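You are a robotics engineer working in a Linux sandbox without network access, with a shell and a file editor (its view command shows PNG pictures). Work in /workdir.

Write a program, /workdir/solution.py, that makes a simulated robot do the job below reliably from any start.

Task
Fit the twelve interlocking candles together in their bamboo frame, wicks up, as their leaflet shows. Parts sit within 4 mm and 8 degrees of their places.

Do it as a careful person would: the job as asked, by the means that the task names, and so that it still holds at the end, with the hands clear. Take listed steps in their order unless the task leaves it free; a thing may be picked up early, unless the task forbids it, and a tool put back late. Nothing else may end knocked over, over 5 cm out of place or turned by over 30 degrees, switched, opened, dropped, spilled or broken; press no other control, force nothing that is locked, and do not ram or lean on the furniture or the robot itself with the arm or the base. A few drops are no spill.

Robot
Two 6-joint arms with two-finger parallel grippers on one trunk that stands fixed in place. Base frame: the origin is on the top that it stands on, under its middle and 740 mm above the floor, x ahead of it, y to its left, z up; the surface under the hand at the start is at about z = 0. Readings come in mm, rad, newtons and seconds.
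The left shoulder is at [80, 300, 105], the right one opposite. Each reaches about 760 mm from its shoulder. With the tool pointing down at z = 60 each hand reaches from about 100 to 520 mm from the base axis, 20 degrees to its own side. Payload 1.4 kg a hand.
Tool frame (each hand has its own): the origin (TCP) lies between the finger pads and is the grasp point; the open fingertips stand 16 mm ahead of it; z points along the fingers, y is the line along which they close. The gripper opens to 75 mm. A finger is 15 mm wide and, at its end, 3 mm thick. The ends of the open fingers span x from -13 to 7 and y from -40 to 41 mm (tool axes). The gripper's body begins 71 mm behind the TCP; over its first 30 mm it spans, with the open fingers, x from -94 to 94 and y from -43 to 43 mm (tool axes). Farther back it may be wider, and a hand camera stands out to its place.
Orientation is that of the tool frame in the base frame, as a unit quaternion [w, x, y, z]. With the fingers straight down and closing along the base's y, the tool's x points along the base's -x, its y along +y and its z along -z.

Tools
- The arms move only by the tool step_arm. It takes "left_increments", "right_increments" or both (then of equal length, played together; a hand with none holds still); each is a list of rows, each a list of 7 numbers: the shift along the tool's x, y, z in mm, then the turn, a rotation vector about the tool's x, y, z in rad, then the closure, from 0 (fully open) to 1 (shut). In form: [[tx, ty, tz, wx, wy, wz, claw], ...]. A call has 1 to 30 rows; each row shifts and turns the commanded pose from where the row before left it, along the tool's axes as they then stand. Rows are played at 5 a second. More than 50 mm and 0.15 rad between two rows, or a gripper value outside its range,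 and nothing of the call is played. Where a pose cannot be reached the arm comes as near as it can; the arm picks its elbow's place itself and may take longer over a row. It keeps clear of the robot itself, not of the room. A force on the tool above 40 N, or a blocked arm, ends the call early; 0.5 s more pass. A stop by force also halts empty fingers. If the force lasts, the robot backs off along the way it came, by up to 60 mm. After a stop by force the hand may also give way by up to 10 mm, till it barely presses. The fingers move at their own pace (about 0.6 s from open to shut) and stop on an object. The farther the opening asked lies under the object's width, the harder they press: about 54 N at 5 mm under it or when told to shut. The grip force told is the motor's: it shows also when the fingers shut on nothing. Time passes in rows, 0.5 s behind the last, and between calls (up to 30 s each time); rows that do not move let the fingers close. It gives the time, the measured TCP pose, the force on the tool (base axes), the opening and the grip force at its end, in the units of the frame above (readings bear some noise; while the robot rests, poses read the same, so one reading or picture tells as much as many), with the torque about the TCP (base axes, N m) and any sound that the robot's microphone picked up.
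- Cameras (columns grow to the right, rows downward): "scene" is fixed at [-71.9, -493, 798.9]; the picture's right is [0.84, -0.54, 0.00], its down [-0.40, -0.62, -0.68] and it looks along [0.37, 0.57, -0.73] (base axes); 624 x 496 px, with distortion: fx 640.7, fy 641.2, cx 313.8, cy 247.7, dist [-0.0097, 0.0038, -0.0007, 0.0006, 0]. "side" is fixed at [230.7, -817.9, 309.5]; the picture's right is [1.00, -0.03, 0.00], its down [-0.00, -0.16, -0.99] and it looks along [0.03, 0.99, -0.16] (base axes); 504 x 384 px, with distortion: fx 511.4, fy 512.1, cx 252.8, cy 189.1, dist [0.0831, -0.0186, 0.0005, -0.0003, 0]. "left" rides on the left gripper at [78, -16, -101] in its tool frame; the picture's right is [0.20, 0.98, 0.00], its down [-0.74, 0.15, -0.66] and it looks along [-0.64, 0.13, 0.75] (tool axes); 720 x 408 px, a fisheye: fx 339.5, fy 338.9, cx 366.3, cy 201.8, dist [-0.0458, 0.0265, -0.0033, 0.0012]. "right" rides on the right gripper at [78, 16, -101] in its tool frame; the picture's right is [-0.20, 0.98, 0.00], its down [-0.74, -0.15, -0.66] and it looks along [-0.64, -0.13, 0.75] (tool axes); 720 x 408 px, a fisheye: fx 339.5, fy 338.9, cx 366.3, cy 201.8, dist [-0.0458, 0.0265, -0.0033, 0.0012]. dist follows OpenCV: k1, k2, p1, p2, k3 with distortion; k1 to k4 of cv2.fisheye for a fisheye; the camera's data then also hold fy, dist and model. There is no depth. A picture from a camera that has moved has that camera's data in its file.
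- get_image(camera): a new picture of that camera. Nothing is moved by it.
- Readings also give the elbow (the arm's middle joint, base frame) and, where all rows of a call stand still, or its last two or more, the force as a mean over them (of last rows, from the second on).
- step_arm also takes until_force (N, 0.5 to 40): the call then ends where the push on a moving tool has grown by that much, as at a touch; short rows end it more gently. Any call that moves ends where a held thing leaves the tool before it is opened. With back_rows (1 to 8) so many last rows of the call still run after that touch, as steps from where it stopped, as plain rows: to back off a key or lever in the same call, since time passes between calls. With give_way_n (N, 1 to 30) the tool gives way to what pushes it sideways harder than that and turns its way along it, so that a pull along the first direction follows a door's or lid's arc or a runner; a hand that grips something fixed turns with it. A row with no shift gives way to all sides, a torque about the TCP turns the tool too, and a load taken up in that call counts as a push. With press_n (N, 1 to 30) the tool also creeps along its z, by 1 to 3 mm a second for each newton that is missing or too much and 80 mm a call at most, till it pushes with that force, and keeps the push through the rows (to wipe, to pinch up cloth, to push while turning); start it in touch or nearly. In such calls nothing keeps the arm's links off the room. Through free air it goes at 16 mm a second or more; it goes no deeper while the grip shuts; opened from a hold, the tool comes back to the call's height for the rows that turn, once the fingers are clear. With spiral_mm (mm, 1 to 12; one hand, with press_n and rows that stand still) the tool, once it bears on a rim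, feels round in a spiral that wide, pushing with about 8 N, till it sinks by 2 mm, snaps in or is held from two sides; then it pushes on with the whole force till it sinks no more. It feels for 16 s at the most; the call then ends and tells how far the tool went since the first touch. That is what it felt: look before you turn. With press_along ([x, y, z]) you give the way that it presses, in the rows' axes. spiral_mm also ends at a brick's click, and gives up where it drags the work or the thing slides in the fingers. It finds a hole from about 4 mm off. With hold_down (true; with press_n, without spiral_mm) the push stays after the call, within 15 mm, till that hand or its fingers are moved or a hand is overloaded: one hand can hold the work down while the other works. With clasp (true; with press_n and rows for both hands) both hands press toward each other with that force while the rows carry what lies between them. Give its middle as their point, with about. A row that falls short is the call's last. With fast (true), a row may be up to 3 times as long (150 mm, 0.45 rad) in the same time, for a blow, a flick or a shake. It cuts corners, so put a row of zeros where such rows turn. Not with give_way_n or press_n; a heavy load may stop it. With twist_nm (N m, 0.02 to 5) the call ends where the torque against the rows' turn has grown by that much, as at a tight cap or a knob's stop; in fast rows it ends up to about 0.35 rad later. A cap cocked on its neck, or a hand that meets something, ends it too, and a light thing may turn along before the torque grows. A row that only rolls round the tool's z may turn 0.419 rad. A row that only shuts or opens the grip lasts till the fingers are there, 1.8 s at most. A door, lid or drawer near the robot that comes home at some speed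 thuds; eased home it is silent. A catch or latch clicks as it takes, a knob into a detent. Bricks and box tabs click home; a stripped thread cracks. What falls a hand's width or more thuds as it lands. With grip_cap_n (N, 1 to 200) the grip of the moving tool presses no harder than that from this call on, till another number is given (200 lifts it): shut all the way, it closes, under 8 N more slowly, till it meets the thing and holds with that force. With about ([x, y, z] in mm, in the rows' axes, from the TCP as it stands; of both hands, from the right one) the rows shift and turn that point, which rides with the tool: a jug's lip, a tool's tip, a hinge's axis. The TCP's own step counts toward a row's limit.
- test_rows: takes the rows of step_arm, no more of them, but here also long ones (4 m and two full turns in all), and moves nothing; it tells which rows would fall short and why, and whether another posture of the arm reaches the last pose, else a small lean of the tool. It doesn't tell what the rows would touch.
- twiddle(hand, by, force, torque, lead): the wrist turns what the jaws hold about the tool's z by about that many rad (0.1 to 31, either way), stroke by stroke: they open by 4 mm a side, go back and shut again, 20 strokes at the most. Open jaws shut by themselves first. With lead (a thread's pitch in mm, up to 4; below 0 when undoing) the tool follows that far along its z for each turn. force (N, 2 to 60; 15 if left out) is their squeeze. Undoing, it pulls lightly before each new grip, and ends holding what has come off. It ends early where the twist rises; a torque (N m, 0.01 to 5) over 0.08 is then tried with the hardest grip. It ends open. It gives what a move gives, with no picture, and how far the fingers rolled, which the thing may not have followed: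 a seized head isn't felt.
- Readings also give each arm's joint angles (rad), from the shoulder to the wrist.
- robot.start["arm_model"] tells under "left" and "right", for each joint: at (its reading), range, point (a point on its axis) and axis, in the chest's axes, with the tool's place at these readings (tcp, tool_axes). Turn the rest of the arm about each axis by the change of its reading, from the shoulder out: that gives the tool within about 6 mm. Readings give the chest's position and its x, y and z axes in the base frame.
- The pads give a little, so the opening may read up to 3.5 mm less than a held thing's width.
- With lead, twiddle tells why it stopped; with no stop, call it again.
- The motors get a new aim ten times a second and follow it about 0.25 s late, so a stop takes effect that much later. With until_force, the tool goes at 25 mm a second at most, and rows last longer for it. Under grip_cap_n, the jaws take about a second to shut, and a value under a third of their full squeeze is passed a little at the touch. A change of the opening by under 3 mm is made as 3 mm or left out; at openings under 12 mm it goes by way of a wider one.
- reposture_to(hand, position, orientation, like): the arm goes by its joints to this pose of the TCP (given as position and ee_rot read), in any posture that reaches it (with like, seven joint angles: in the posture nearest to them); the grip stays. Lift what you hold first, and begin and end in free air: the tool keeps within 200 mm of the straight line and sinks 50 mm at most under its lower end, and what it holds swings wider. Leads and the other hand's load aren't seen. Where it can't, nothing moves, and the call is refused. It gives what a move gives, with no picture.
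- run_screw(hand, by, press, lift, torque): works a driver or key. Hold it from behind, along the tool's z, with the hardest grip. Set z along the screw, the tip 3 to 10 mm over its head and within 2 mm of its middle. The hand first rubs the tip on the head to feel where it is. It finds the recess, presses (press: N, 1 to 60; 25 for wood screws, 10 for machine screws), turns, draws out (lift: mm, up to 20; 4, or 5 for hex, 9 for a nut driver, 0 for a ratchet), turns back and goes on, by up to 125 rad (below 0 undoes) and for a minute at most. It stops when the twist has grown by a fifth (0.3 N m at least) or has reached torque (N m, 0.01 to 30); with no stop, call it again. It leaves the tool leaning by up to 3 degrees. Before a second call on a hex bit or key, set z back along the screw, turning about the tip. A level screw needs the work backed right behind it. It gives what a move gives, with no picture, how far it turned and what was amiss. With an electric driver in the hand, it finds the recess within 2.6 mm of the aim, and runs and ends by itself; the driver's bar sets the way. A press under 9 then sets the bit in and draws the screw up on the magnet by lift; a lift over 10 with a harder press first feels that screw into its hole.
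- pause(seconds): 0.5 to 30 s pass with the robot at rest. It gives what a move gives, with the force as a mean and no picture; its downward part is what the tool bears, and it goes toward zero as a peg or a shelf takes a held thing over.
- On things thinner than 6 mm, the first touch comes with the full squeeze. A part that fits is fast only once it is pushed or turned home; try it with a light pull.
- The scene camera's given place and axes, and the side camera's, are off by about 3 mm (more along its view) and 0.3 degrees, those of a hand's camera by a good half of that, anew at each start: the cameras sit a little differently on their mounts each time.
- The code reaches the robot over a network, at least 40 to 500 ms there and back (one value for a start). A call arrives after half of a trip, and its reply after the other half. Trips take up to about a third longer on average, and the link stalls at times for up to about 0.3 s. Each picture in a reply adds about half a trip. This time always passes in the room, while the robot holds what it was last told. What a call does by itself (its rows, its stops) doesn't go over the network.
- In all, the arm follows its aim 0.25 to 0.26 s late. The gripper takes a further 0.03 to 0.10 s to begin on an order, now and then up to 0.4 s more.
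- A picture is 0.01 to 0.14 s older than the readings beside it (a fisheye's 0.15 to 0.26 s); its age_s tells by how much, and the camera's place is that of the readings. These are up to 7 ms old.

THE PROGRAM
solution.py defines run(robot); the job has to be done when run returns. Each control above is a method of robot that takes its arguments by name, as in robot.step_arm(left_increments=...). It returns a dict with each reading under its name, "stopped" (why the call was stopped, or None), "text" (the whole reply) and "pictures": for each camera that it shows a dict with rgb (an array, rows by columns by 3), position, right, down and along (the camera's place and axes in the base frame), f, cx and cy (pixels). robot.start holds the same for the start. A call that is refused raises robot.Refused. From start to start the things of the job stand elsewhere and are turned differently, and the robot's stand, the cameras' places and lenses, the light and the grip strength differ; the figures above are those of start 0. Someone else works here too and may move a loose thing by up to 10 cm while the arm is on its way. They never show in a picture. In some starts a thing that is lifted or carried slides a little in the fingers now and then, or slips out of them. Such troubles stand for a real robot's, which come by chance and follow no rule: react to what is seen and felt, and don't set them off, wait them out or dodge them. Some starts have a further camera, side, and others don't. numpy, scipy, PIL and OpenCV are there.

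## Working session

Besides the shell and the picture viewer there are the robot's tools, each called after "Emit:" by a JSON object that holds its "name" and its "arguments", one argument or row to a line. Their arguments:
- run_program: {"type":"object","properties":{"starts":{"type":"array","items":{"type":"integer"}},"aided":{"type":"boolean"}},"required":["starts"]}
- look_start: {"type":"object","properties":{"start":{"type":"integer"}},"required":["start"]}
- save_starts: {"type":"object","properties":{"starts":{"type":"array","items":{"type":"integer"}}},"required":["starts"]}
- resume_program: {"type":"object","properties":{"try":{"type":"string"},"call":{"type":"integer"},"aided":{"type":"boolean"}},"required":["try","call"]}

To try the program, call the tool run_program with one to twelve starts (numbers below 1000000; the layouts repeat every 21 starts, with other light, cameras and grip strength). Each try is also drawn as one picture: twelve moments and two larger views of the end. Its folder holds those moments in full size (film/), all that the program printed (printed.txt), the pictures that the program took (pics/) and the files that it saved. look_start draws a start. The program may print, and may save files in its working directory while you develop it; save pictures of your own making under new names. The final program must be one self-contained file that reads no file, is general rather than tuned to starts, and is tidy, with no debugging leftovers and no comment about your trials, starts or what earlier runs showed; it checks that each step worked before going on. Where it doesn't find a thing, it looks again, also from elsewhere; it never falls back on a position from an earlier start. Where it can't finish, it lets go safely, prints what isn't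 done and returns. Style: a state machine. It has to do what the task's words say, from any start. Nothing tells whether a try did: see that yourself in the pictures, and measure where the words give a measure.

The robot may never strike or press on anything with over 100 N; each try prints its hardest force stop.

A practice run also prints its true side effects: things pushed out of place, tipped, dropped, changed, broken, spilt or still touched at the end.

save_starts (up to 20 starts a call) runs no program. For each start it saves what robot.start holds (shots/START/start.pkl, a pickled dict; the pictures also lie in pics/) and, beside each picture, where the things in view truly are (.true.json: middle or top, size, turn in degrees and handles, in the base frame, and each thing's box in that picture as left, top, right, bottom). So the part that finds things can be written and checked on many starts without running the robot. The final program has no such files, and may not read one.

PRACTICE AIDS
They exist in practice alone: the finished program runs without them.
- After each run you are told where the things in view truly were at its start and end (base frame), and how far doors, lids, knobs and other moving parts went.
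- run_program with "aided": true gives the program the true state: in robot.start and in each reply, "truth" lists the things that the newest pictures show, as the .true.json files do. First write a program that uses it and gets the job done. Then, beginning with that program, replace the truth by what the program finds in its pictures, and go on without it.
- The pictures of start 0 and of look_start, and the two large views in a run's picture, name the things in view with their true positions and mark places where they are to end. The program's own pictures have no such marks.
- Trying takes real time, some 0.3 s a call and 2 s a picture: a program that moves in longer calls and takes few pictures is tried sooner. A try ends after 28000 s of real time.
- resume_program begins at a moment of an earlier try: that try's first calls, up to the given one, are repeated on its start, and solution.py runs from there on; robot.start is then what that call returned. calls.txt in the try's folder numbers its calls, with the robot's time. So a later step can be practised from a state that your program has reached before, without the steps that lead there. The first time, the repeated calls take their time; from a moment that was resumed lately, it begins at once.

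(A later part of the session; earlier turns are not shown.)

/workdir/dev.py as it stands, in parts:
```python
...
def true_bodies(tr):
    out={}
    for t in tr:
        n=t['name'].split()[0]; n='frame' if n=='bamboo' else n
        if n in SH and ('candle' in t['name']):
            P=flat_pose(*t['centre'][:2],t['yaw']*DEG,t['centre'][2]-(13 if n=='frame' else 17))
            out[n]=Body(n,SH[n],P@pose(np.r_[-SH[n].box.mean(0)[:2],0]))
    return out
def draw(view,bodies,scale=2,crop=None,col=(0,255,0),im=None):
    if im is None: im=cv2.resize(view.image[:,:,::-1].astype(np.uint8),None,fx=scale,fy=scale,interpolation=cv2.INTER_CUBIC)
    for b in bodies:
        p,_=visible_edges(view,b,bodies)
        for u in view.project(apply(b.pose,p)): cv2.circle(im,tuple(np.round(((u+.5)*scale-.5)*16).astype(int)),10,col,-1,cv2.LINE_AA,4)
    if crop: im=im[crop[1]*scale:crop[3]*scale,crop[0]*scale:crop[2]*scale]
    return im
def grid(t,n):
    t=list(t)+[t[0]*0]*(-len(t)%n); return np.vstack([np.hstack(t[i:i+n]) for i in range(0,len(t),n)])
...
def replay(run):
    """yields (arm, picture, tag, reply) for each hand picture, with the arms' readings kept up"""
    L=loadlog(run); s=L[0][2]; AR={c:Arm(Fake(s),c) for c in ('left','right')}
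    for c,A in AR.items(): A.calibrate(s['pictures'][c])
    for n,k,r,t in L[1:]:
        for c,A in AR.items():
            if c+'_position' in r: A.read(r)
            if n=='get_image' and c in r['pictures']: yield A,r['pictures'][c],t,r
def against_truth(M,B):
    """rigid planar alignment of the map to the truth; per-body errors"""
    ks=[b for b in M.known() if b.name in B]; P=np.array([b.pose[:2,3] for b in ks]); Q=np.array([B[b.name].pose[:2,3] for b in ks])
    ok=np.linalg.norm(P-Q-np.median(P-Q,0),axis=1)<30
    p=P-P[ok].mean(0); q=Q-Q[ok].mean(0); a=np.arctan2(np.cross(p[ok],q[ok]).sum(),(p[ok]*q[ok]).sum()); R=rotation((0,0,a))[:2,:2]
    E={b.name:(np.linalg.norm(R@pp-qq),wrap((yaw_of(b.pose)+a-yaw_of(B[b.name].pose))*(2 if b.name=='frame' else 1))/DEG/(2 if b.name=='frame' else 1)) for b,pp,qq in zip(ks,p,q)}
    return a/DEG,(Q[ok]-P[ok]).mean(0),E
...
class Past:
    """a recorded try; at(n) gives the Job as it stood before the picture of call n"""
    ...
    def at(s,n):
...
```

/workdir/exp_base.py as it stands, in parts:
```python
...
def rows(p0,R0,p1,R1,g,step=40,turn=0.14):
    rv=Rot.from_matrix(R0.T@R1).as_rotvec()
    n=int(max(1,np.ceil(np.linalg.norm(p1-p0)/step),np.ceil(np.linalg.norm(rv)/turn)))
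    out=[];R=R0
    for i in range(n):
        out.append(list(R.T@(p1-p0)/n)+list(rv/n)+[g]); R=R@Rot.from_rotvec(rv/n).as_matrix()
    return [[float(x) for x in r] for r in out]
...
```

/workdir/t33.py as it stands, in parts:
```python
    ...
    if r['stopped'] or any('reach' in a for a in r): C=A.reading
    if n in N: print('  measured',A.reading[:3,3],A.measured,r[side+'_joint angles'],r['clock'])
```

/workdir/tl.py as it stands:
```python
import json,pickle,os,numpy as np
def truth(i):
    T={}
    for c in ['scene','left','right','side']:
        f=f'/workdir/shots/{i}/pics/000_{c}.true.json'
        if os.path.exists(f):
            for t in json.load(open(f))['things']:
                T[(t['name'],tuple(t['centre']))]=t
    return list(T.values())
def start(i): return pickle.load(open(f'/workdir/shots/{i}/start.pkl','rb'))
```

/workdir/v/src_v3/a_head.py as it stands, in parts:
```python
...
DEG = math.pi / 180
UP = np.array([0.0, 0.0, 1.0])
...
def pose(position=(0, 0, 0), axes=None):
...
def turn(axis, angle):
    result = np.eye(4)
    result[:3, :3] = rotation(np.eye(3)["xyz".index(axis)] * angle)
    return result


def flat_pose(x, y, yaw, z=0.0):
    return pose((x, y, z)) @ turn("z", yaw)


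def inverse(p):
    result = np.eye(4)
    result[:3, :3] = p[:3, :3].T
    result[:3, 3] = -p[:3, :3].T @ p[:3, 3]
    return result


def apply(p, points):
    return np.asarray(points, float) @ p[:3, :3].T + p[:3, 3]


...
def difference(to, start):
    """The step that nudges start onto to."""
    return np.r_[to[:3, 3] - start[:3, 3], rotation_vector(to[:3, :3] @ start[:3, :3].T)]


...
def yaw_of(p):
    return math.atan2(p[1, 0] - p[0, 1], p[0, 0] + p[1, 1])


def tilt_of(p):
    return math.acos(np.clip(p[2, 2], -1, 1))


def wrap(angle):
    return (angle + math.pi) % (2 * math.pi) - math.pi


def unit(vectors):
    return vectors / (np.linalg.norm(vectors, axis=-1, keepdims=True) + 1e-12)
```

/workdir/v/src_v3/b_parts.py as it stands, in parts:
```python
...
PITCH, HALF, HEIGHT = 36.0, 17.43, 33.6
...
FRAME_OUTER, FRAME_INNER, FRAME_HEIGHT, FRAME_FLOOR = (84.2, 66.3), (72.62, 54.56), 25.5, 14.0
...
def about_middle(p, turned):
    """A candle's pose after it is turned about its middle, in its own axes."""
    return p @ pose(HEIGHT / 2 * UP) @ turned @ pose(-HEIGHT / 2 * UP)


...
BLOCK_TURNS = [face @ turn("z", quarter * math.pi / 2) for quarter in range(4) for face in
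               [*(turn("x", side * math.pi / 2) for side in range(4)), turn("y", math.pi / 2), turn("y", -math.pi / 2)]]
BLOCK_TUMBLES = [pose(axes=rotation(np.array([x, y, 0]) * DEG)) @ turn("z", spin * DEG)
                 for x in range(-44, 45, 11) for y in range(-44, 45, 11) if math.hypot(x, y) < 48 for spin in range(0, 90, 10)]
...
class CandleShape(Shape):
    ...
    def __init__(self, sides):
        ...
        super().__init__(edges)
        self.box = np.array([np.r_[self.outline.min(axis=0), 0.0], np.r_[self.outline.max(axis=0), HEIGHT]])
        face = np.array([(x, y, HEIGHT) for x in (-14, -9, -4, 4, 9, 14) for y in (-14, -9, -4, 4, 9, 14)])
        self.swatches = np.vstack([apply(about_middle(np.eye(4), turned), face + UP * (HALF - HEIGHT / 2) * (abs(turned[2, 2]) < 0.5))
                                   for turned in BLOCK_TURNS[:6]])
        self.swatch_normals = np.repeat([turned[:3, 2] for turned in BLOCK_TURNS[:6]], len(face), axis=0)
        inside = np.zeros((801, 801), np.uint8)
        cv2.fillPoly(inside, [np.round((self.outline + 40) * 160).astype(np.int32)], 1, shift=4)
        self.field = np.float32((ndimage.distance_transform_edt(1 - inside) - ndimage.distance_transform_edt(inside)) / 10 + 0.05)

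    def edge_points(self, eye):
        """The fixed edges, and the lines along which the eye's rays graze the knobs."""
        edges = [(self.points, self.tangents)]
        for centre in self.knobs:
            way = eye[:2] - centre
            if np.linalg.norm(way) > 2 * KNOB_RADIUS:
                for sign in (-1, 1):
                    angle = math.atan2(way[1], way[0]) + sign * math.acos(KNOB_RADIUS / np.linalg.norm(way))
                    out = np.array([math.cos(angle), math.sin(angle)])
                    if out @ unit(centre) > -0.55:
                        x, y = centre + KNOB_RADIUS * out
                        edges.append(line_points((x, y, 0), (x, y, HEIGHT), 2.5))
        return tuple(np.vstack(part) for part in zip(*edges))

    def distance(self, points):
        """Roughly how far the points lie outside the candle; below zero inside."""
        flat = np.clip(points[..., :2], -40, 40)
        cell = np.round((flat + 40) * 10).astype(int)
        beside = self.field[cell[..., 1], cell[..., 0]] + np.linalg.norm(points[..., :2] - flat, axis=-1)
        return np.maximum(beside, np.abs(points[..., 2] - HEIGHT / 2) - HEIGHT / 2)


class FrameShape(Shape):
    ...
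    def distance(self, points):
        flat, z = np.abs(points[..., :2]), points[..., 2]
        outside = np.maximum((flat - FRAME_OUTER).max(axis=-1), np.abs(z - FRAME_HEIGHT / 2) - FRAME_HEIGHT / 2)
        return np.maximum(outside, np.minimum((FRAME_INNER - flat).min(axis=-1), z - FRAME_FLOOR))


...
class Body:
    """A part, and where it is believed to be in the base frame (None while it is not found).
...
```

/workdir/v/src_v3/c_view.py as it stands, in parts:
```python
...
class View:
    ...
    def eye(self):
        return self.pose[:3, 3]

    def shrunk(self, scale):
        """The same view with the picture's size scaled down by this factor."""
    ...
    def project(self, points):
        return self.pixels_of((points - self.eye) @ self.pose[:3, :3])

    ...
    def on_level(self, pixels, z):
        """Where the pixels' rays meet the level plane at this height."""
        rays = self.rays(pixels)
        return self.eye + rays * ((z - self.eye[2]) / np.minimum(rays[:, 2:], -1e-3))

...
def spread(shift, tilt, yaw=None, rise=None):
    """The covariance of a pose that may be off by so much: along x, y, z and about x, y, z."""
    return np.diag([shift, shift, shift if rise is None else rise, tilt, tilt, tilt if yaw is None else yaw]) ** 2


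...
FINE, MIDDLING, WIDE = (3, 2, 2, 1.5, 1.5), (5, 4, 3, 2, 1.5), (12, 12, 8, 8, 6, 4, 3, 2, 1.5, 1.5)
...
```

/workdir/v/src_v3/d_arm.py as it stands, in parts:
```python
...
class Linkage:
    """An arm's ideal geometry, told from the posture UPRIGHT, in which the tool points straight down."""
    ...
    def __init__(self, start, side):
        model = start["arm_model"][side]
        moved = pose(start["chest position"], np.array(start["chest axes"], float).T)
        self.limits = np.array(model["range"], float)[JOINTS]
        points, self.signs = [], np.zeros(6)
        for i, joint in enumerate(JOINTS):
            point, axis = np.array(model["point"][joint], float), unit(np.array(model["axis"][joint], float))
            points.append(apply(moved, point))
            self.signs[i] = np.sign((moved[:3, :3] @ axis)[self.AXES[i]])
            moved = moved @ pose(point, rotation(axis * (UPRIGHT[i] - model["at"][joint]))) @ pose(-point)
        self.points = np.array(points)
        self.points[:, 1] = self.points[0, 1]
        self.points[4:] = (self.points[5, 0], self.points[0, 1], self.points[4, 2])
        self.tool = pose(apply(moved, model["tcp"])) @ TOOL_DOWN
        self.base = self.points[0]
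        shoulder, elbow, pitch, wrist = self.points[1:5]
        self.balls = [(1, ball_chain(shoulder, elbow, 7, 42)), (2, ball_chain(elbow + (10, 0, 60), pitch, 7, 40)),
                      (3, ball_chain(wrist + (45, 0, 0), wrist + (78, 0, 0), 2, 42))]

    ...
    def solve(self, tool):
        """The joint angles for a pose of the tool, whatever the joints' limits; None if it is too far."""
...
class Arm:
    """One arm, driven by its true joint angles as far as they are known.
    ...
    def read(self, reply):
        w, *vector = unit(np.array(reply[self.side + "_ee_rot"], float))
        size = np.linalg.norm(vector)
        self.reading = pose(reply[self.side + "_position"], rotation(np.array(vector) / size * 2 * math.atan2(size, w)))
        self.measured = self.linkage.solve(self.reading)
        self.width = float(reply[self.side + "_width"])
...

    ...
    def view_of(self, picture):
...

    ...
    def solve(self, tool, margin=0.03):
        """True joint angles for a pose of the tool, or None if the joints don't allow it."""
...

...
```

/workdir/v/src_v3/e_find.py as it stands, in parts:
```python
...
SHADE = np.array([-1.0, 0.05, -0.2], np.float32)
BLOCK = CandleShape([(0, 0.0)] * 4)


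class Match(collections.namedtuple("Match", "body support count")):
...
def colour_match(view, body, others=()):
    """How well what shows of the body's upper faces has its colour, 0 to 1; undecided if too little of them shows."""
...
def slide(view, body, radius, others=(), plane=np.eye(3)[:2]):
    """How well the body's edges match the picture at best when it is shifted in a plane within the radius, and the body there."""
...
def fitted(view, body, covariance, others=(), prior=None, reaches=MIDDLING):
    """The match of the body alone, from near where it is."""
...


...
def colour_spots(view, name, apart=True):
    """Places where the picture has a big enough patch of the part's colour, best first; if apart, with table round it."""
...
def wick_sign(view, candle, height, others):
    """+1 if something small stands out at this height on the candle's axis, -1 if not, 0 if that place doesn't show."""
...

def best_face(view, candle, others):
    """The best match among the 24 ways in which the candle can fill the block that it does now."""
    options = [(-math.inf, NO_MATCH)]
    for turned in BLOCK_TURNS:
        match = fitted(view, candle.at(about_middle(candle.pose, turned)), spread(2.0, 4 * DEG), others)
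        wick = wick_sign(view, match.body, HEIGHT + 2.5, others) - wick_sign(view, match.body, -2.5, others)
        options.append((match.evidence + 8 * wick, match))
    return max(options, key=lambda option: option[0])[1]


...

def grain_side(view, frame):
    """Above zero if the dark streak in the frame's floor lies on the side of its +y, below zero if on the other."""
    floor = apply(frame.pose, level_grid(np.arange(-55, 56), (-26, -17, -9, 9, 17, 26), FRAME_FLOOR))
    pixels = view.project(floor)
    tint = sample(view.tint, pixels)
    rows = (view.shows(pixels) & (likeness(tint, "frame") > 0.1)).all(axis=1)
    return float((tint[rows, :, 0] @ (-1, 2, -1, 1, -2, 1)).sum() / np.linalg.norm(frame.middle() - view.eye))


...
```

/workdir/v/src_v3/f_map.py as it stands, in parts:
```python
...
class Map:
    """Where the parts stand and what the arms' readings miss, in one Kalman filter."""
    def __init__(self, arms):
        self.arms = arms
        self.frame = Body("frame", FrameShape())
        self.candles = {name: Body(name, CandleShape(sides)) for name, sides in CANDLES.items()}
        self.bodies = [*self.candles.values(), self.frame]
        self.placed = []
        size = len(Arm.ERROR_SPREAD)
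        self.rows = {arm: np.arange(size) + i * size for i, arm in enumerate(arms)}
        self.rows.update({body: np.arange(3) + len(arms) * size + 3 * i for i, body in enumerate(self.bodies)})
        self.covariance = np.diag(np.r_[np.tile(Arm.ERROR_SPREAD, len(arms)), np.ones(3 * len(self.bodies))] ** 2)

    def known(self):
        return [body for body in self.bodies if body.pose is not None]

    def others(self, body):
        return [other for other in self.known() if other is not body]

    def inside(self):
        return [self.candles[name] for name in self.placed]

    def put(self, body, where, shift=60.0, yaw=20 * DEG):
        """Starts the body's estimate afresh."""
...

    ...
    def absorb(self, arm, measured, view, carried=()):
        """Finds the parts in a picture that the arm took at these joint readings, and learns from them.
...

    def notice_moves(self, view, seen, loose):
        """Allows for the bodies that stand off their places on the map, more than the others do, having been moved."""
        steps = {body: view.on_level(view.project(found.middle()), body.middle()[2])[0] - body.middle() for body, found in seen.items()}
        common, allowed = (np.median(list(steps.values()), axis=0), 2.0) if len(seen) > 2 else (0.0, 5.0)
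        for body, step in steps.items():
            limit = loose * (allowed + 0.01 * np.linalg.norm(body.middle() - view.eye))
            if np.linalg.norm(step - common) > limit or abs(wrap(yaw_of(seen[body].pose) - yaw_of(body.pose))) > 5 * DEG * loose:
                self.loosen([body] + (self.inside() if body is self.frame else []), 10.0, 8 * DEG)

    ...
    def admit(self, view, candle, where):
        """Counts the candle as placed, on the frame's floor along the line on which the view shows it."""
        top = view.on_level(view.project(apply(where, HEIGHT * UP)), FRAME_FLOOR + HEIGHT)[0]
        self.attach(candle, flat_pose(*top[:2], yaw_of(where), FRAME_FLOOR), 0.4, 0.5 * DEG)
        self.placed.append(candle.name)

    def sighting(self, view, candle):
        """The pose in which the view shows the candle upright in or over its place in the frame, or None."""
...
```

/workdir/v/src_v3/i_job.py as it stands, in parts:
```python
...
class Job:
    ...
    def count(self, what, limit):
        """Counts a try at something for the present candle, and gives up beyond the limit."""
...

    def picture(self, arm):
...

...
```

```bash
cd /workdir && export OMP_NUM_THREADS=1; cat > t39.py <<'EOF'
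from dev import *
import os,warnings; warnings.simplefilter('ignore')
for r in sys.argv[1:]:
    if not os.path.exists(f'runs/{r}/snaps.pkl'): continue
    P=Past(r); ks=sorted(P.snaps)
    B=true_bodies(sum((P.L[n][2].get('truth',[]) for n in range(ks[0],-1,-1)),[]))
    J=P.at(ks[0]); a,d,E=against_truth(J.world,B)
    print(r,'gauge %.1f'%a,d.round(),np.abs(list(E.values())).max(0))
    for k in (ks[0],ks[-1]):
        J=P.at(k); print('     ',*[np.r_[A.errors[:6]/DEG,A.errors[6:9],A.errors[9:]/DEG].round(1) for A in J.arms])
EOF
python3 t39.py $(ls runs | grep -E '^015'); sed -n '/^\[4[4-9]|/,/^\[64|/p' runs/015_start22/trace.txt | cut -c1-220 | head -50
```

```text
015_start21 gauge -0.1 [0. 3.] [1.18 0.59]
      [ 0.2  0.8  0.4  2.7  1.7  0.6 13.2 -3.9 -0.8  0.  -1. ] [ -0.    0.4  -0.3  -3.8   0.6  -2.9 -16.   -3.8   3.8  -0.5  -0.5]
      [ 1.7  0.9 -0.3  3.5  1.6  0.4 23.5  3.4 -2.4  0.1 -0.8] [ -1.1   0.4   0.3  -5.    1.3  -2.5 -23.2   5.4   6.3  -0.   -0.2]
015_start22 gauge -0.3 [-7. -4.] [1.67 0.61]
      [-0.5  0.9  0.5 -2.8  0.4 -0.  -1.8  0.7  2.8 -0.1 -1.1] [ 0.2  0.5 -1.8 -1.7  0.4 -0.3 -3.1  2.4 -0.2 -0.4 -0.1]
      [ 0.   0.9  0.5 -3.4  0.1 -0.1 -1.7  5.3  3.5  0.1 -1. ] [-0.2  0.6 -0.9 -2.5  0.2 -0.2 -6.   3.4  1.8 -0.7 -0.5]
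015_start24 gauge -0.4 [5. 1.] [0.93 0.66]
      [-0.1  0.4  0.1  2.4  1.4 -1.9  5.7 -5.1 -1.7 -0.4 -0.5] [ 0.2  0.6 -1.   0.1  0.9  1.4 -5.6 -4.5  0.4 -0.6 -0.4]
      [ -1.2   0.4   0.5   2.3   1.3  -1.7   3.9 -10.5  -0.9  -0.2  -0.7] [  1.4   0.3  -0.9   0.5   0.5   1.2   4.5 -11.   -1.7  -0.5  -0.5]
015_start26 gauge 0.1 [-2. -2.] [0.83 0.8 ]
      [-0.   0.9  0.9 -1.9  0.1  1.5 -0.4  2.9  2.8 -0.3 -1.1] [-0.5  0.3 -0.9 -0.1 -1.  -0.3 -0.9 -1.7  1.8 -0.7 -0.1]
      [-0.9  1.4  0.6 -1.9 -0.3  1.5 -4.2  2.7  3.3 -0.1 -1.2] [ 0.2  0.2 -0.9 -0.  -1.  -0.3  3.8 -2.6  1.3 -0.7 -0. ]
015_start28 gauge 0.3 [3. 2.] [1.08 0.71]
      [ 0.6  0.4  0.1  1.4  0.5 -2.   6.  -1.9 -2.5  0.2 -0.9] [-0.3  0.5  0.4 -0.4 -0.  -0.4 -4.  -4.   4.3 -0.8 -0.6]
      [ 0.9  0.7  0.4  1.3  0.5 -2.2  6.8 -2.2  0.1  0.2 -1. ] [-0.8  0.6  0.4 -0.2  0.1 -0.4 -7.8 -1.8  4.2 -0.3 -0.4]
015_start30 gauge 0.6 [9. 1.] [1.26 0.43]
      [ 0.9  0.6  0.4  2.3  1.1 -0.2  5.4  1.2 -0.7 -0.1 -0.9] [-0.7  0.8  0.1  2.7 -0.1  1.7 -0.9 -5.1  1.4 -0.4 -0.9]
      [-0.   0.4  0.3  2.5  0.9 -0.1  3.1 -2.1 -1.2 -0.1 -0.7] [ 0.5  0.4  1.   1.7 -0.2  1.9  6.  -8.8  4.4 -0.4 -0.5]
015_start32 gauge 0.6 [0. 1.] [1.25 0.53]
      [ 0.1  0.9  0.6 -2.2 -1.2 -0.2 -3.1  3.4  2.7 -0.2 -1.1] [-0.5  1.1 -0.2  2.3  0.8  1.3  4.7  0.1 -0.  -0.  -1.1]
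      [-0.5  0.7  0.4 -1.9 -1.5 -0.1 -4.   2.5  2.1 -0.  -1. ] [ 0.2  1.  -0.6  2.5  0.4  1.4  9.2 -1.9 -2.5 -0.2 -1. ]
015_start35 gauge 0.5 [ 0. -0.] [1.08 0.54]
      [ 0.2  0.8  0.7 -1.4 -0.2 -0.8 -0.3  1.5  1.7 -0.2 -1. ] [-0.3  0.3 -0.5  1.2  0.5 -1.1  0.1  0.2  1.7 -0.7 -0.1]
      [-1.   0.7  0.5 -1.3 -0.3 -0.8 -6.  -1.2  0.9  0.1 -1.1] [ 0.7  0.2 -0.1  1.1  0.2 -1.5  8.6 -2.8  1.5 -0.9 -0.4]
015_start39 gauge 4.6 [ 3. 14.] [1.08 0.73]
      [ 4.1  1.2  0.1  1.9 -0.5 -0.5 26.8  2.7 -1.2 -0.1 -1.5] [ -4.6   0.3  -0.3   1.9   0.5   2.5 -23.9   1.1   0.9  -1.1  -0.4]
      [ 4.9  1.1  0.4  1.7 -0.6 -0.1 32.   4.7  0.5  0.  -1.3] [ -5.2   0.3   0.    1.7   0.5   2.5 -26.1   5.5   0.5  -0.7  -0.4]
[44|14|47]      settle 11 [-0.77  0.02  0.99]
[45|15|48]    look whi pin fra shift [-1.5  0.2 -1.9] 
[46|15|48]      settle 1 [-0.26  0.02 -1.2 ]
[46|15|48] approach -> grip 
[47|15|48]      glide to 0.0 [-0.67  0.32 -3.48] F [ 3.1 -1.6  0.3]
[49|15|48]      glide to 28.0 [ 1.56 -0.67 -0.68] F [ 0.6 -1.1  0.9]
[49|15|48] grip -> carry width 34.3
[50|15|48]      settle 12 [1.07 0.68 0.73]
[50|15|48] carry -> align width 34.3
[51|16|49]    look whi yel gre tea pin bro fra shift [-0.4  0.7  0.5] hold change [-6.18 -0.41  0.05] [-0.11 -9.42  0.07] off [ 5.08 -2.23 50.3 ] [-5.33 -7.9  -0.12] entry [ 0.08 -2.21  0.  ]
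[52|16|50]      settle 1 [-0.21 -0.88 -1.37]
[53|17|51]    look whi yel gre tea pin bro fra shift [ 0.9 -0.1  0.2] hold change [-0.01  0.04 -0.06] [ 0.04 -0.38 -0.09] off [ 0.78 -1.35 37.51] [-0.44 -0.18 -0.  ] entry [-0.04 -1.99  0.  ]
[54|17|51]      settle 1 [0.16 0.21 0.51]
[54|17|51] align -> insert 
[55|17|51]      glide to 26.6 [ 2.86 -1.92  3.46] F [ 0.9 -1.3 10.8]
[56|17|51]      glide to 6.5 [ 16.73 -10.     9.07] F [ 2.7 -3.  13.8]
[57|17|51]      glide to 15.5 [ 4.3  -3.27  0.62] F [-1.1  1.1  1.9]
[58|17|51]      glide to 6.5 [ 2.58 -2.7   1.01] F [-0.1  0.3  1. ]
[59|17|51]      glide to 0.5 [ 1.28 -2.59  2.18] F [ 1.2 -0.5  7.3]
[59|17|51] insert -> release width 34.3
[61|17|51]      glide to 37.6 [ 0.44 -0.42 -2.95] F [-0.5 -0.3 -0.5]
[62|17|51]      settle 1 [-0.4  -0.7   0.85]
[62|17|51] release -> check 
[63|18|52]    look gre tea pin bro fra shift [-0.2 -0.1  0.1] 
[64|18|52]      settle 5 [-1.12 -0.49  0.48]
```

```bash
cd /workdir && export OMP_NUM_THREADS=1; grep -c 'left' runs/015_start39/trace.txt; grep 'choose ->' runs/015_start39/trace.txt | head -12; cat > t40.py <<'EOF'
from dev import *
import warnings; warnings.simplefilter('ignore')
P=Past('015_start39'); k0=min(P.snaps)
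B=true_bodies(sum((P.L[n][2].get('truth',[]) for n in range(k0,-1,-1)),[]))
S=[]
for A,p,t,r in replay('015_start39'):
    if t!='survey': break
    S.append((A,A.measured.copy(),A.view_of(p)))
ims=[draw(v,list(B.values()),1) for A,q,v in S[:9]]
cv2.imwrite('v/a.png',grid(ims[:2]+ims[4:8],2))
s=P.start
for c in('left','right'): print(s[c+'_joint angles'],s[c+'_position'],Linkage(s,c).base)
print(s['chest position'],s['chest axes'])
EOF
python3 t40.py
```

```text
12
[24|10|39] choose -> approach yellow left (3, 16, 0) IN at [259. 236.]
[44|14|45] choose -> approach white right (3, -8, 0) IN at [ 73. -93.]
[62|18|50] choose -> approach grey left (3, 8, 0) IN at [146. 160.]
[80|22|53] choose -> approach purple left (0, 8, 0) IN at [130.  39.]
[97|26|57] choose -> approach teal left (0, 32, 0) IN at [ 374. -173.]
[114|30|61] choose -> approach pink left (3, 8, 0) IN at [246. 126.]
[131|34|66] choose -> approach green left (0, 0, 0) IN at [466. 271.]
[139|35|66] choose -> approach green left (0, 0, 0) IN at [466. 271.]
[141|36|67] choose -> search 
[143|37|68] choose -> approach green left (3, 0, 0) IN at [441. 223.]
[168|42|73] choose -> approach orange right (1, 0, 0) IN at [ 239. -158.]
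[185|46|76] choose -> approach blue right (1, 16, 0) IN at [ 484. -169.]
[0.005, 0.429, 0.0, 1.316, 1.389, 1.567, 0.01] [399.2, 297.2, 121.1] [ 60.1 300.1  64.1]
[0.005, 0.431, 0.0, 1.272, 1.431, 1.567, 0.007] [398.6, -297.5, 131.1] [  60.1 -299.9   64.1]
[0.1, 0.1, 105.0] [[1.0, 0.0, 0.0], [0.0, 1.0, 0.0], [0.0, 0.0, 1.0]]
```

View /workdir/v/a.png

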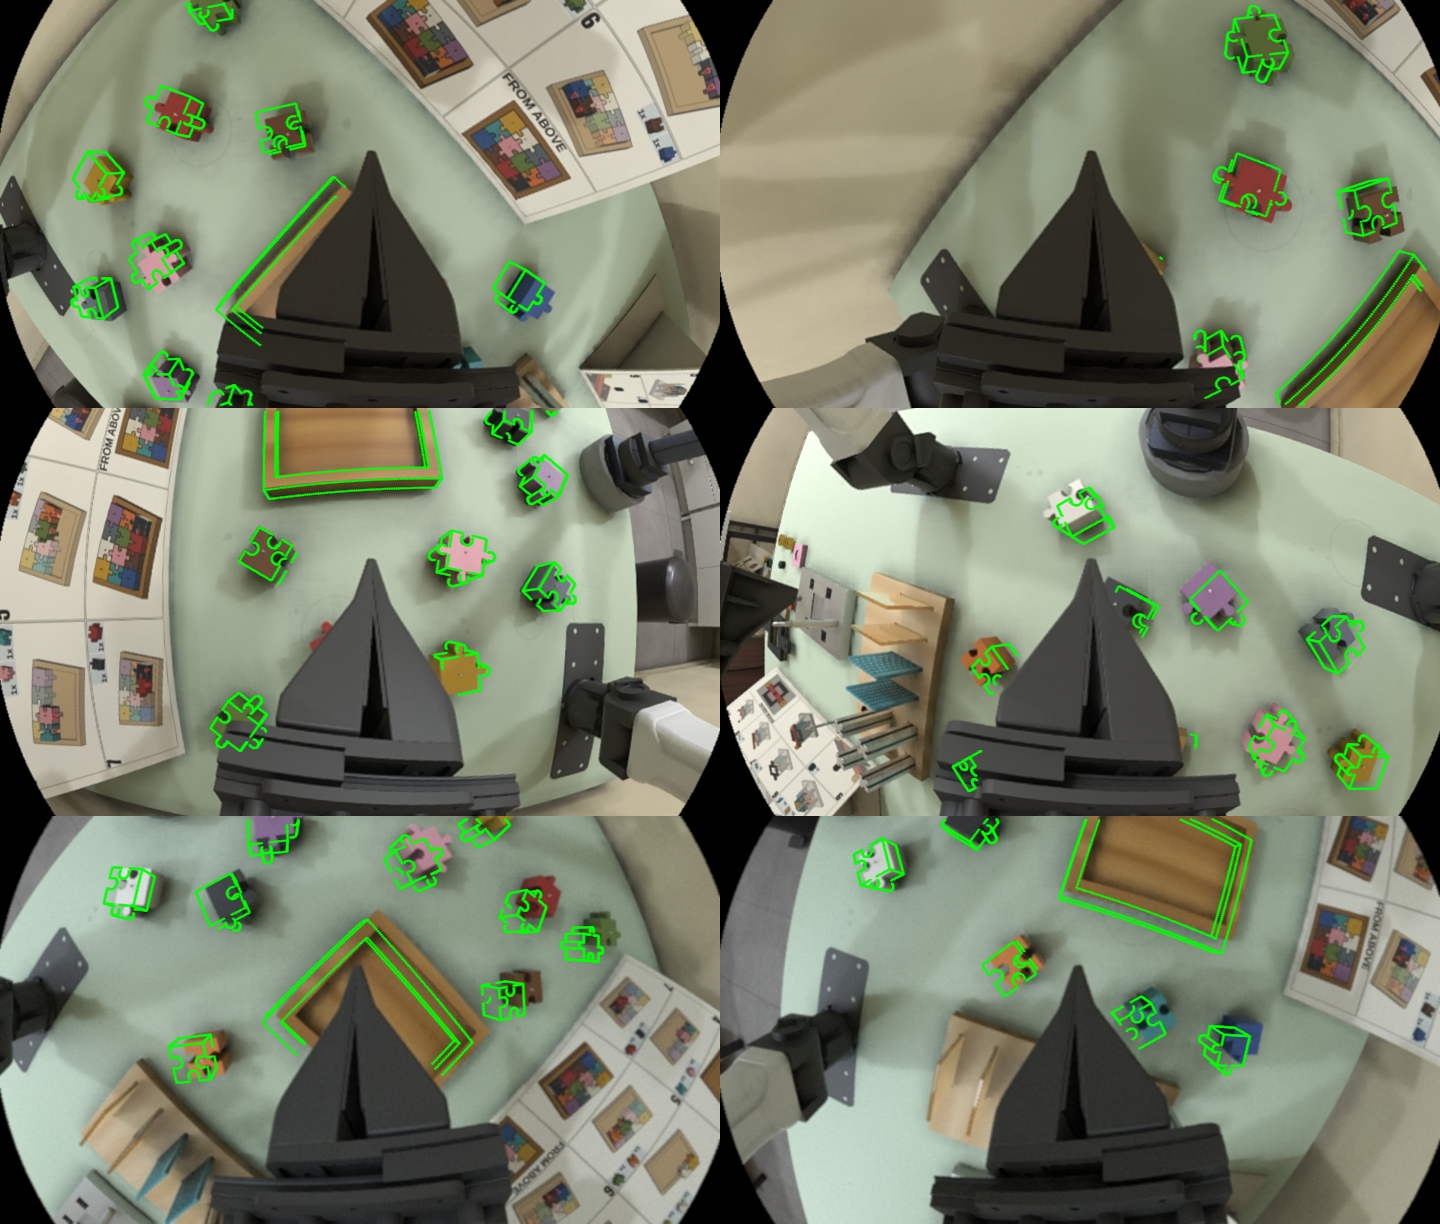

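```bash
cd /workdir && export OMP_NUM_THREADS=1; cat > t40.py <<'EOF'
from dev import *
import warnings; warnings.simplefilter('ignore')
P=Past(sys.argv[1]); k0=min(P.snaps)
B=true_bodies(sum((P.L[n][2].get('truth',[]) for n in range(k0,-1,-1)),[]))
S=[]
for A,p,t,r in replay(sys.argv[1]):
    if t!='survey': break
    S.append((A,A.measured.copy(),A.view_of(p)))
M=Map([S[0][0],S[-1][0]]); print([A.linkage.signs for A in M.arms])
for ps in range(2):
    M.covariance*=2
    for A,q,v in S:
        seen=M.absorb(A,q,v); a,d,E=against_truth(M,B)
        print(A.side,len(seen),'gauge %.1f'%a,d.round(),np.abs(list(E.values())).max(0),*[np.r_[A.errors[:6]/DEG,A.errors[6:9],A.errors[9:]/DEG].round(1) for A in M.arms])
EOF
python3 t40.py 015_start39
```

```text
[array([-1.,  1.,  1.,  1.,  1.,  1.]), array([ 1.,  1.,  1.,  1., -1., -1.])]
left 7 gauge 0.8 [3. 3.] [1.82 0.63] [ 0.   0.2  0.1  1.7 -0.  -0.7  3.1 -3.6  0.4  0.1  0.1] [0. 0. 0. 0. 0. 0. 0. 0. 0. 0. 0.]
left 4 gauge -0.2 [6. 3.] [2.08 0.6 ] [ 0.1  0.5  0.2  2.3 -0.2  0.7  4.3 -3.7  0.2 -0.2 -0.3] [0. 0. 0. 0. 0. 0. 0. 0. 0. 0. 0.]
left 1 gauge -0.2 [6. 3.] [2.11 0.59] [ 0.   0.3  0.3  2.3 -0.7  0.6  4.6 -3.6 -0.1  0.1 -0.5] [0. 0. 0. 0. 0. 0. 0. 0. 0. 0. 0.]
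left 5 gauge -0.3 [6. 3.] [1.55 0.66] [-0.   0.7  0.3  2.2 -0.7  0.5  4.6 -3.5 -0.2 -0.  -0.9] [0. 0. 0. 0. 0. 0. 0. 0. 0. 0. 0.]
left 7 gauge -0.1 [4. 2.] [9.96 0.67] [-0.3  0.9 -0.2  1.8 -0.4 -0.1  3.7 -3.5  0.1 -0.  -0.7] [0. 0. 0. 0. 0. 0. 0. 0. 0. 0. 0.]
left 6 gauge -0.1 [5. 3.] [10.38  0.61] [-0.3  1.  -0.   1.8 -0.3 -0.2  3.8 -3.8 -0.6 -0.1 -1.1] [0. 0. 0. 0. 0. 0. 0. 0. 0. 0. 0.]
right 9 gauge 4.7 [ 6. 11.] [3.79 0.8 ] [ 4.2  1.2  0.1  1.8 -0.6 -0.6 22.1  6.  -2.1  0.1 -1.7] [ -2.   -0.4   0.8   0.2   1.8   5.6 -17.8  -3.6  -1.   -0.2  -0.5]
right 6 gauge 3.8 [ 4. 11.] [2.43 1.13] [ 3.2  1.3  0.7  1.2 -0.7 -0.7 21.1  2.4  0.9  0.2 -1.7] [ -3.4   0.2   0.2   1.4   0.7   3.  -18.6  -0.2  -0.2  -0.9  -0.8]
right 7 gauge 3.6 [ 4. 11.] [2.22 1.07] [ 3.   1.2  0.7  1.2 -0.7 -0.8 20.7  1.7  1.1  0.2 -1.7] [ -3.4  -0.5   0.    1.6   0.6   2.6 -18.4   0.4  -0.2  -1.3  -0.1]
right 7 gauge 3.6 [ 4. 11.] [2.13 0.83] [ 3.   1.2  0.8  1.2 -0.7 -0.8 20.7  1.5  1.3  0.2 -1.7] [ -3.6   0.2   0.    1.7   0.5   2.4 -18.5   0.7   0.3  -1.1  -0.7]
left 9 gauge 4.8 [ 3. 14.] [1.26 0.82] [ 4.1  1.4  0.6  1.3 -0.9 -0.7 26.1  2.4  1.8  0.1 -1.6] [ -4.6   0.1  -0.1   1.8   0.6   2.7 -24.3   1.3   0.1  -1.   -0.5]
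left 5 gauge 4.7 [ 4. 14.] [1.1  0.79] [ 4.1  1.2  0.1  1.8 -0.8 -0.6 26.7  2.2 -1.6 -0.1 -1.6] [ -4.5   0.1  -0.2   1.8   0.6   2.7 -24.1   1.1   0.2  -1.   -0.5]
left 1 gauge 4.6 [ 4. 14.] [1.1  0.79] [ 4.1  1.2  0.1  1.8 -0.9 -0.6 26.7  2.2 -1.5 -0.1 -1.7] [ -4.5   0.1  -0.2   1.8   0.6   2.7 -24.    1.    0.3  -1.   -0.5]
left 6 gauge 4.5 [ 4. 13.] [1.13 0.79] [ 4.   1.3  0.1  1.8 -0.9 -0.5 26.6  2.2 -1.2  0.  -1.7] [ -4.4   0.1  -0.2   1.8   0.6   2.7 -23.5   0.7   0.3  -1.   -0.5]
left 8 gauge 4.6 [ 3. 13.] [1.17 0.78] [ 4.1  1.3 -0.1  1.8 -0.5 -0.5 25.9  2.6 -0.8 -0.  -1.3] [ -4.4   0.1  -0.2   1.9   0.6   2.7 -23.2   0.6   0.3  -1.   -0.4]
left 7 gauge 4.6 [ 4. 13.] [1.19 0.77] [ 4.1  1.2  0.   1.9 -0.4 -0.4 26.5  2.8 -1.3 -0.1 -1.5] [ -4.5   0.1  -0.1   1.8   0.6   2.6 -23.5   0.8   0.3  -1.   -0.5]
right 10 gauge 4.7 [ 3. 14.] [1.11 0.74] [ 4.3  1.2  0.   1.9 -0.5 -0.4 27.4  2.9 -1.4 -0.1 -1.5] [ -4.7   0.1  -0.2   1.8   0.5   2.6 -24.5   1.    0.1  -1.   -0.4]
right 6 gauge 4.7 [ 3. 14.] [1.09 0.88] [ 4.2  1.2  0.1  1.9 -0.5 -0.4 27.2  3.  -1.3 -0.1 -1.5] [ -4.6   0.1  -0.4   1.9   0.5   2.7 -24.2   0.6  -0.1  -1.1  -0.3]
right 7 gauge 4.6 [ 3. 13.] [1.07 0.88] [ 4.1  1.2  0.1  1.9 -0.5 -0.5 26.8  2.8 -1.3 -0.1 -1.5] [ -4.5  -0.   -0.4   1.9   0.6   2.6 -23.9   0.9   0.3  -1.2  -0.2]
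right 7 gauge 4.6 [ 3. 14.] [1.08 0.73] [ 4.1  1.2  0.1  1.9 -0.5 -0.5 26.9  2.7 -1.3 -0.1 -1.5] [ -4.6   0.3  -0.3   1.9   0.5   2.5 -23.9   1.1   0.8  -1.1  -0.4]
```

```bash
cd /workdir && python3 - <<'EOF'
import re
def sub(f,a,b,n=1):
    s=open(f).read(); assert s.count(a)>=1,(f,a); assert n!=1 or s.count(a)==1,(f,a,s.count(a)); open(f,'w').write(s.replace(a,b))
f='src/b_parts.py'
sub(f,'''        self.field = np.float32((ndimage.distance_transform_edt(1 - inside) - ndimage.distance_transform_edt(inside)) / 10 + 0.05)
''','''        self.field = np.float32((ndimage.distance_transform_edt(1 - inside) - ndimage.distance_transform_edt(inside)) / 10 + 0.05)
        self.rests = [self.grounded(turned) for turned in (np.eye(4), turn("x", math.pi), *self.side_rests())]

    def side_rests(self):
        """The turns that lay the candle down on a side, or on a knob and a corner, with its wick toward +x."""
        hull = cv2.convexHull(np.float32(self.outline))[:, 0]
        for a, b in zip(hull, np.roll(hull, -1, axis=0)):
            if np.linalg.norm(b - a) > 8:
                x, y = a - (a @ unit(b - a)) * unit(b - a)
                yield turn("y", math.pi / 2) @ turn("z", -math.atan2(y, x))

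    def grounded(self, turned):
        """The pose, turned like this, in which the candle touches the table with its middle over the origin."""
        x, y, _ = apply(turned, HEIGHT / 2 * UP)
        return pose((-x, -y, -apply(turned, self.points)[:, 2].min())) @ turned
''')
f='src/e_find.py'
s=open(f).read()
a=s.index('def best_face('); b=s.index('def grain_side(')
s=s[:a]+'''def guess_tumbled(view, candle, middle, others):
    """Likely poses of a candle that lies in any way, with its middle near this one: resting on something level, or leaning."""
    small = view.shrunk(np.linalg.norm(middle - view.eye) / view.focal[0])
    near = [other for other in others if other.distance(middle) < 70]
    rests = [candle.at(flat_pose(*middle[:2], yaw, middle[2] - LYING_MIDDLE) @ rest)
             for rest in candle.shape.rests for yaw in np.arange(0, 360, 10) * DEG]
    blocks = [Body(candle.name, BLOCK, about_middle(pose(middle - HEIGHT / 2 * UP), turned)) for turned in BLOCK_TUMBLES]
    for starts in (rests, blocks):
        slides = sorted((slide(small, start, 24.0, near) for start in starts), key=lambda option: -option[0])
        roughs = (rough for _, rough in slides[:60] if rough and colour_match(view, rough, near) > 0.05 and is_free(rough, near, 9))
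        matches = [fitted(view, rough, spread(6.0, 6 * DEG), near, reaches=WIDE) for rough in itertools.islice(roughs, 10)]
        yield from (match.body.pose for match in sorted(matches, key=lambda match: -match.evidence)[:2])


def is_free(candle, others, depth):
    """Whether the candle reaches less than this deep into the table and into the other bodies."""
    points = apply(candle.pose, candle.shape.points[::3])
    return points[:, 2].min() > -depth and all(other.distance(points).min() > -depth for other in others)


def weigh(views, candle, others):
    """How much speaks for the candle's pose in these views together, and its match in each of them."""
    merit, matches = 0.0, [fitted(view, candle, spread(2.0, 3 * DEG), others) for view in views]
    for view, match in zip(views, matches):
        wick = wick_sign(view, match.body, HEIGHT + 2.5, others) - wick_sign(view, match.body, -2.5, others)
        merit += match.evidence + 8 * wick + 20 * colour_match(view, match.body, others)
    return merit, matches


def best_tumble(views, candle, guesses, others):
    """Weighs the likeliest guesses in all 24 ways in which the candle can fill their block. Gives the best one's matches."""
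    likely = sorted(guesses, key=lambda where: -weigh(views, candle.at(where), others)[0])[:3]
    options = [candle.at(about_middle(where, turned)) for where in likely for turned in BLOCK_TURNS]
    weighed = [weigh(views, option, others) for option in options if is_free(option, others, 6)]
    return max(weighed, key=lambda option: option[0], default=(0.0, []))[1]


'''+s[b:]
s=s.replace('BLOCK = CandleShape([(0, 0.0)] * 4)\n','BLOCK = CandleShape([(0, 0.0)] * 4)\nLYING_MIDDLE = 20.0\n')
open(f,'w').write(s)
f='src/f_map.py'
sub(f,'''        self.covariance = np.diag(np.r_[np.tile(Arm.ERROR_SPREAD, len(arms)), np.ones(3 * len(self.bodies))] ** 2)
''','''        self.covariance = np.diag(np.r_[np.tile(Arm.ERROR_SPREAD, len(arms)), np.ones(3 * len(self.bodies))] ** 2)
        self.pin_down()

    def pin_down(self):
        """Rules out that the arms and the parts all shift or turn as one, which no picture can tell."""
        drifts = np.zeros((len(self.covariance), 3))
        for arm in self.arms:
            x, y, _ = arm.linkage.base
            drifts[self.rows[arm][[0, 6, 7]]] = [(0, 0, arm.linkage.signs[0]), (1, 0, -y), (0, 1, x)]
        self.covariance -= drifts @ np.linalg.pinv(drifts.T @ np.linalg.solve(self.covariance, drifts)) @ drifts.T
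''')
sub(f,'''    def notice_moves(self''','''    def guesses(self, view, candle):
        """Likely poses of a candle that may lie in any way on the table, in the frame, or on the candles in it."""
        for spot in colour_spots(view, candle.name, apart=False)[:2]:
            for level in (0.0, FRAME_FLOOR, FRAME_FLOOR + HEIGHT):
                middle = view.on_level(view.project(spot), level + LYING_MIDDLE)[0]
                under = self.inside() if level > FRAME_FLOOR else [self.frame]
                if not level or any(body.distance(np.r_[middle[:2], level - 1]) < 20 for body in under):
                    yield from guess_tumbled(view, candle, middle, self.others(candle))

    def adopt_tumbled(self, views, candle, guesses):
        """Takes the candle onto the map at the best of the guesses, if two of the views bear it out."""
        others = self.others(candle)
        good = [(view, match) for view, match in zip(views, best_tumble(views, candle, guesses, others))
                if match.support > 0.68 and match.count >= 100 and colour_match(view, match.body, others) > 0.12]
        if len(good) < 2:
            return
        view, (found, _, _) = max(good, key=lambda pair: pair[1].evidence)
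        rest = min(candle.shape.rests, key=lambda rest: tilt_of(found.pose @ inverse(rest)))
        turned, level = found.pose @ inverse(rest), candle.at(rest).middle()[2]
        on_table = tilt_of(turned) < 7 * DEG and abs(found.middle()[2] - level) < 6
        middle = view.on_level(view.project(found.middle()), level)[0]
        self.put(candle, flat_pose(*middle[:2], yaw_of(turned)) @ rest if on_table else found.pose, 5.0, 4 * DEG)
        candle.tumbled = not (on_table and rest is candle.shape.rests[0])

    def notice_moves(self''')
sub(f,'abs(wrap(yaw_of(seen[body].pose) - yaw_of(body.pose))) > 5 * DEG * loose','abs(difference(seen[body].pose, body.pose)[5]) > 5 * DEG * loose')
sub(f,'''        self.placed.append(candle.name)
''','''        self.placed.append(candle.name)
        candle.tumbled = False
''')
EOF
cat > t38.py <<'EOF'
from dev import *
import time
P=Past(sys.argv[1]); nm=sys.argv[2]; ims=[]; V=[]; G=[]; gone=sys.argv[2].split(','); nm=gone[0]
for n in map(int,sys.argv[3:]):
    J=P.at(n); W=J.world; c=W.candles[nm]; J.hold=None
    v=J.picture(J.arm)
    for g in gone:
        W.candles[g].pose=None; W.candles[g].tumbled=True
        if g in W.placed: W.placed.remove(g)
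    W.absorb(J.arm,J.arm.measured,v); t=[x for x in P.L[n][2]['truth'] if x['name'].startswith(nm)]
    t0=time.time(); g=list(W.guesses(v,c)); t1=time.time(); V=V[-2:]+[v]; G=G[-2:]+[g]
    if len(V)>1: W.adopt_tumbled(V,c,sum(G,[]))
    print(n,t and (t[0]['centre'],t[0]['yaw'],t[0]['tilt']),len(g),'%.1f %.1f'%(t1-t0,time.time()-t1),None if c.pose is None else (c.middle(),tilt_of(c.pose)/DEG,c.pose[:3,2],c.pose[:3,0],c.tumbled))
    if c.pose is not None:
        u=v.project(c.middle()).astype(int); x0=int(np.clip(u[0]-70,0,580)); y0=int(np.clip(u[1]-70,0,268))
        im=draw(v,[c],2,(x0,y0,x0+140,y0+140)).copy(); cv2.putText(im,str(n),(5,20),0,.6,(255,255,255),2); ims.append(im)
if ims: cv2.imwrite('v/%s.png'%nm,grid(ims,min(5,len(ims))))
EOF
export OMP_NUM_THREADS=1 OPENBLAS_NUM_THREADS=1; python3 t40.py 015_start39 | tail -3; python3 t38.py 015_start39 blue 211 213 216 218 220 228 230 234 236 239 241 243 > v/o1.txt 2>&1 &  python3 t38.py 015_start22 white,yellow 63 65 67 69 71 74 > v/o2.txt 2>&1;  python3 t38.py 015_start22 yellow,white 63 65 67 69 71 74 > v/o3.txt 2>&1; wait; cat v/o[123].txt
```

```text
right 6 gauge 0.1 [ 8. -2.] [1.06 0.96] [-0.4  1.2 -0.1  2.  -0.4 -0.4  2.   2.2 -1.9 -0.  -1.5] [-0.1  0.2 -0.5  1.9  0.3  2.5 -1.5 -2.4  0.6 -1.2 -0.4]
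right 7 gauge 0.1 [ 8. -2.] [1.07 0.94] [-0.4  1.2 -0.2  2.1 -0.4 -0.4  2.   2.1 -2.1 -0.  -1.4] [-0.1  0.1 -0.5  1.9  0.5  2.5 -1.5 -2.   0.6 -1.2 -0.3]
right 7 gauge 0.1 [ 8. -2.] [1.09 0.76] [-0.4  1.2 -0.2  2.1 -0.4 -0.4  2.   1.8 -2.1 -0.  -1.4] [-0.1  0.4 -0.3  1.9  0.5  2.4 -1.4 -1.8  1.  -1.1 -0.5]
211 ([416.0, -113.0, 23.0], 165.0, 90) 4 2.4 0.0 None
213 ([416.0, -113.0, 23.0], 165.0, 90) 4 2.9 1.2 (array([ 403.53, -141.32,   17.43]), 90.0, array([-0.72, -0.69,  0.  ]), array([-0.,  0.,  1.]), True)
216 ([416.0, -113.0, 23.0], 165.0, 90) 4 2.7 2.2 (array([ 403.53, -141.32,   17.43]), 90.0, array([-0.72, -0.69,  0.  ]), array([-0.,  0.,  1.]), True)
218 ([416.0, -113.0, 23.0], 165.0, 90) 4 2.5 2.0 (array([ 403.57, -141.07,   17.43]), 90.0, array([-0.72, -0.7 ,  0.  ]), array([-0.,  0.,  1.]), True)
220 ([416.0, -113.0, 23.0], 165.0, 90) 4 2.6 2.0 (array([ 403.46, -140.68,   17.43]), 90.0, array([-0.72, -0.69,  0.  ]), array([-0.,  0.,  1.]), True)
228 ([416.0, -113.0, 23.0], 165.0, 90) 8 5.2 2.0 (array([ 403.46, -140.68,   17.43]), 90.0, array([-0.72, -0.69,  0.  ]), array([-0.,  0.,  1.]), True)
230 ([416.0, -113.0, 23.0], 165.0, 90) 8 4.1 2.1 (array([ 403.46, -140.68,   17.43]), 90.0, array([-0.72, -0.69,  0.  ]), array([-0.,  0.,  1.]), True)
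234 ([416.0, -113.0, 23.0], 165.0, 90) 4 2.3 1.8 (array([ 403.08, -138.62,   17.43]), 90.0, array([-0.71, -0.7 ,  0.  ]), array([-0.,  0.,  1.]), True)
236 ([416.0, -113.0, 23.0], 165.0, 90) 4 2.3 0.4 None
239 ([416.0, -113.0, 23.0], 165.0, 90) 0 0.0 0.3 None
241 ([416.0, -113.0, 23.0], 165.0, 90) 12 7.0 1.6 None
243 ([416.0, -113.0, 23.0], 165.0, 90) 3 2.1 1.6 None
63 ([386.0, 201.0, 40.0], -36.0, 33) 8 4.5 0.0 None
65 ([386.0, 201.0, 40.0], -36.0, 33) 12 6.3 1.4 (array([389.67, 209.45,  42.  ]), 31.923951892483636, array([ 0.43, -0.3 ,  0.85]), array([ 0.68, -0.51, -0.53]), True)
67 ([386.0, 201.0, 40.0], -36.0, 33) 12 6.5 3.3 (array([388.73, 209.27,  44.17]), 32.34475047771435, array([ 0.43, -0.31,  0.84]), array([ 0.69, -0.49, -0.54]), True)
69 ([386.0, 201.0, 40.0], -36.0, 33) 8 4.1 3.6 (array([388.73, 209.27,  44.17]), 32.34324065561442, array([ 0.43, -0.31,  0.84]), array([ 0.69, -0.49, -0.53]), True)
71 ([386.0, 201.0, 40.0], -36.0, 33) 12 7.4 3.1 (array([388.51, 209.54,  44.1 ]), 32.46736155595079, array([ 0.43, -0.32,  0.84]), array([ 0.69, -0.49, -0.54]), True)
74 ([386.0, 201.0, 40.0], -36.0, 33) 8 3.9 2.8 (array([388.51, 209.54,  44.09]), 32.47001955744627, array([ 0.43, -0.32,  0.84]), array([ 0.69, -0.49, -0.54]), True)
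63 ([343.0, 227.0, 41.0], -38.0, 31) 16 7.6 0.0 None
65 ([343.0, 227.0, 41.0], -38.0, 31) 12 5.7 1.6 (array([348.42, 239.31,  43.83]), 31.30284413989882, array([ 0.42, -0.31,  0.85]), array([ 0.68, -0.52, -0.52]), True)
67 ([343.0, 227.0, 41.0], -38.0, 31) 12 6.3 2.7 (array([348.5 , 238.88,  44.19]), 30.7004630231203, array([ 0.4 , -0.31,  0.86]), array([ 0.68, -0.53, -0.51]), True)
69 ([343.0, 227.0, 41.0], -38.0, 31) 16 8.4 2.9 (array([348.5 , 238.88,  44.19]), 30.7004630231203, array([ 0.4 , -0.31,  0.86]), array([ 0.68, -0.53, -0.51]), True)
71 ([343.0, 227.0, 41.0], -38.0, 31) 12 5.8 2.9 (array([348.5 , 238.88,  44.19]), 30.7004630231203, array([ 0.4 , -0.31,  0.86]), array([ 0.68, -0.53, -0.51]), True)
74 ([343.0, 227.0, 41.0], -38.0, 31) 12 6.2 3.0 (array([348.73, 239.79,  43.23]), 31.017904415337224, array([ 0.41, -0.31,  0.86]), array([ 0.68, -0.52, -0.52]), True)
```

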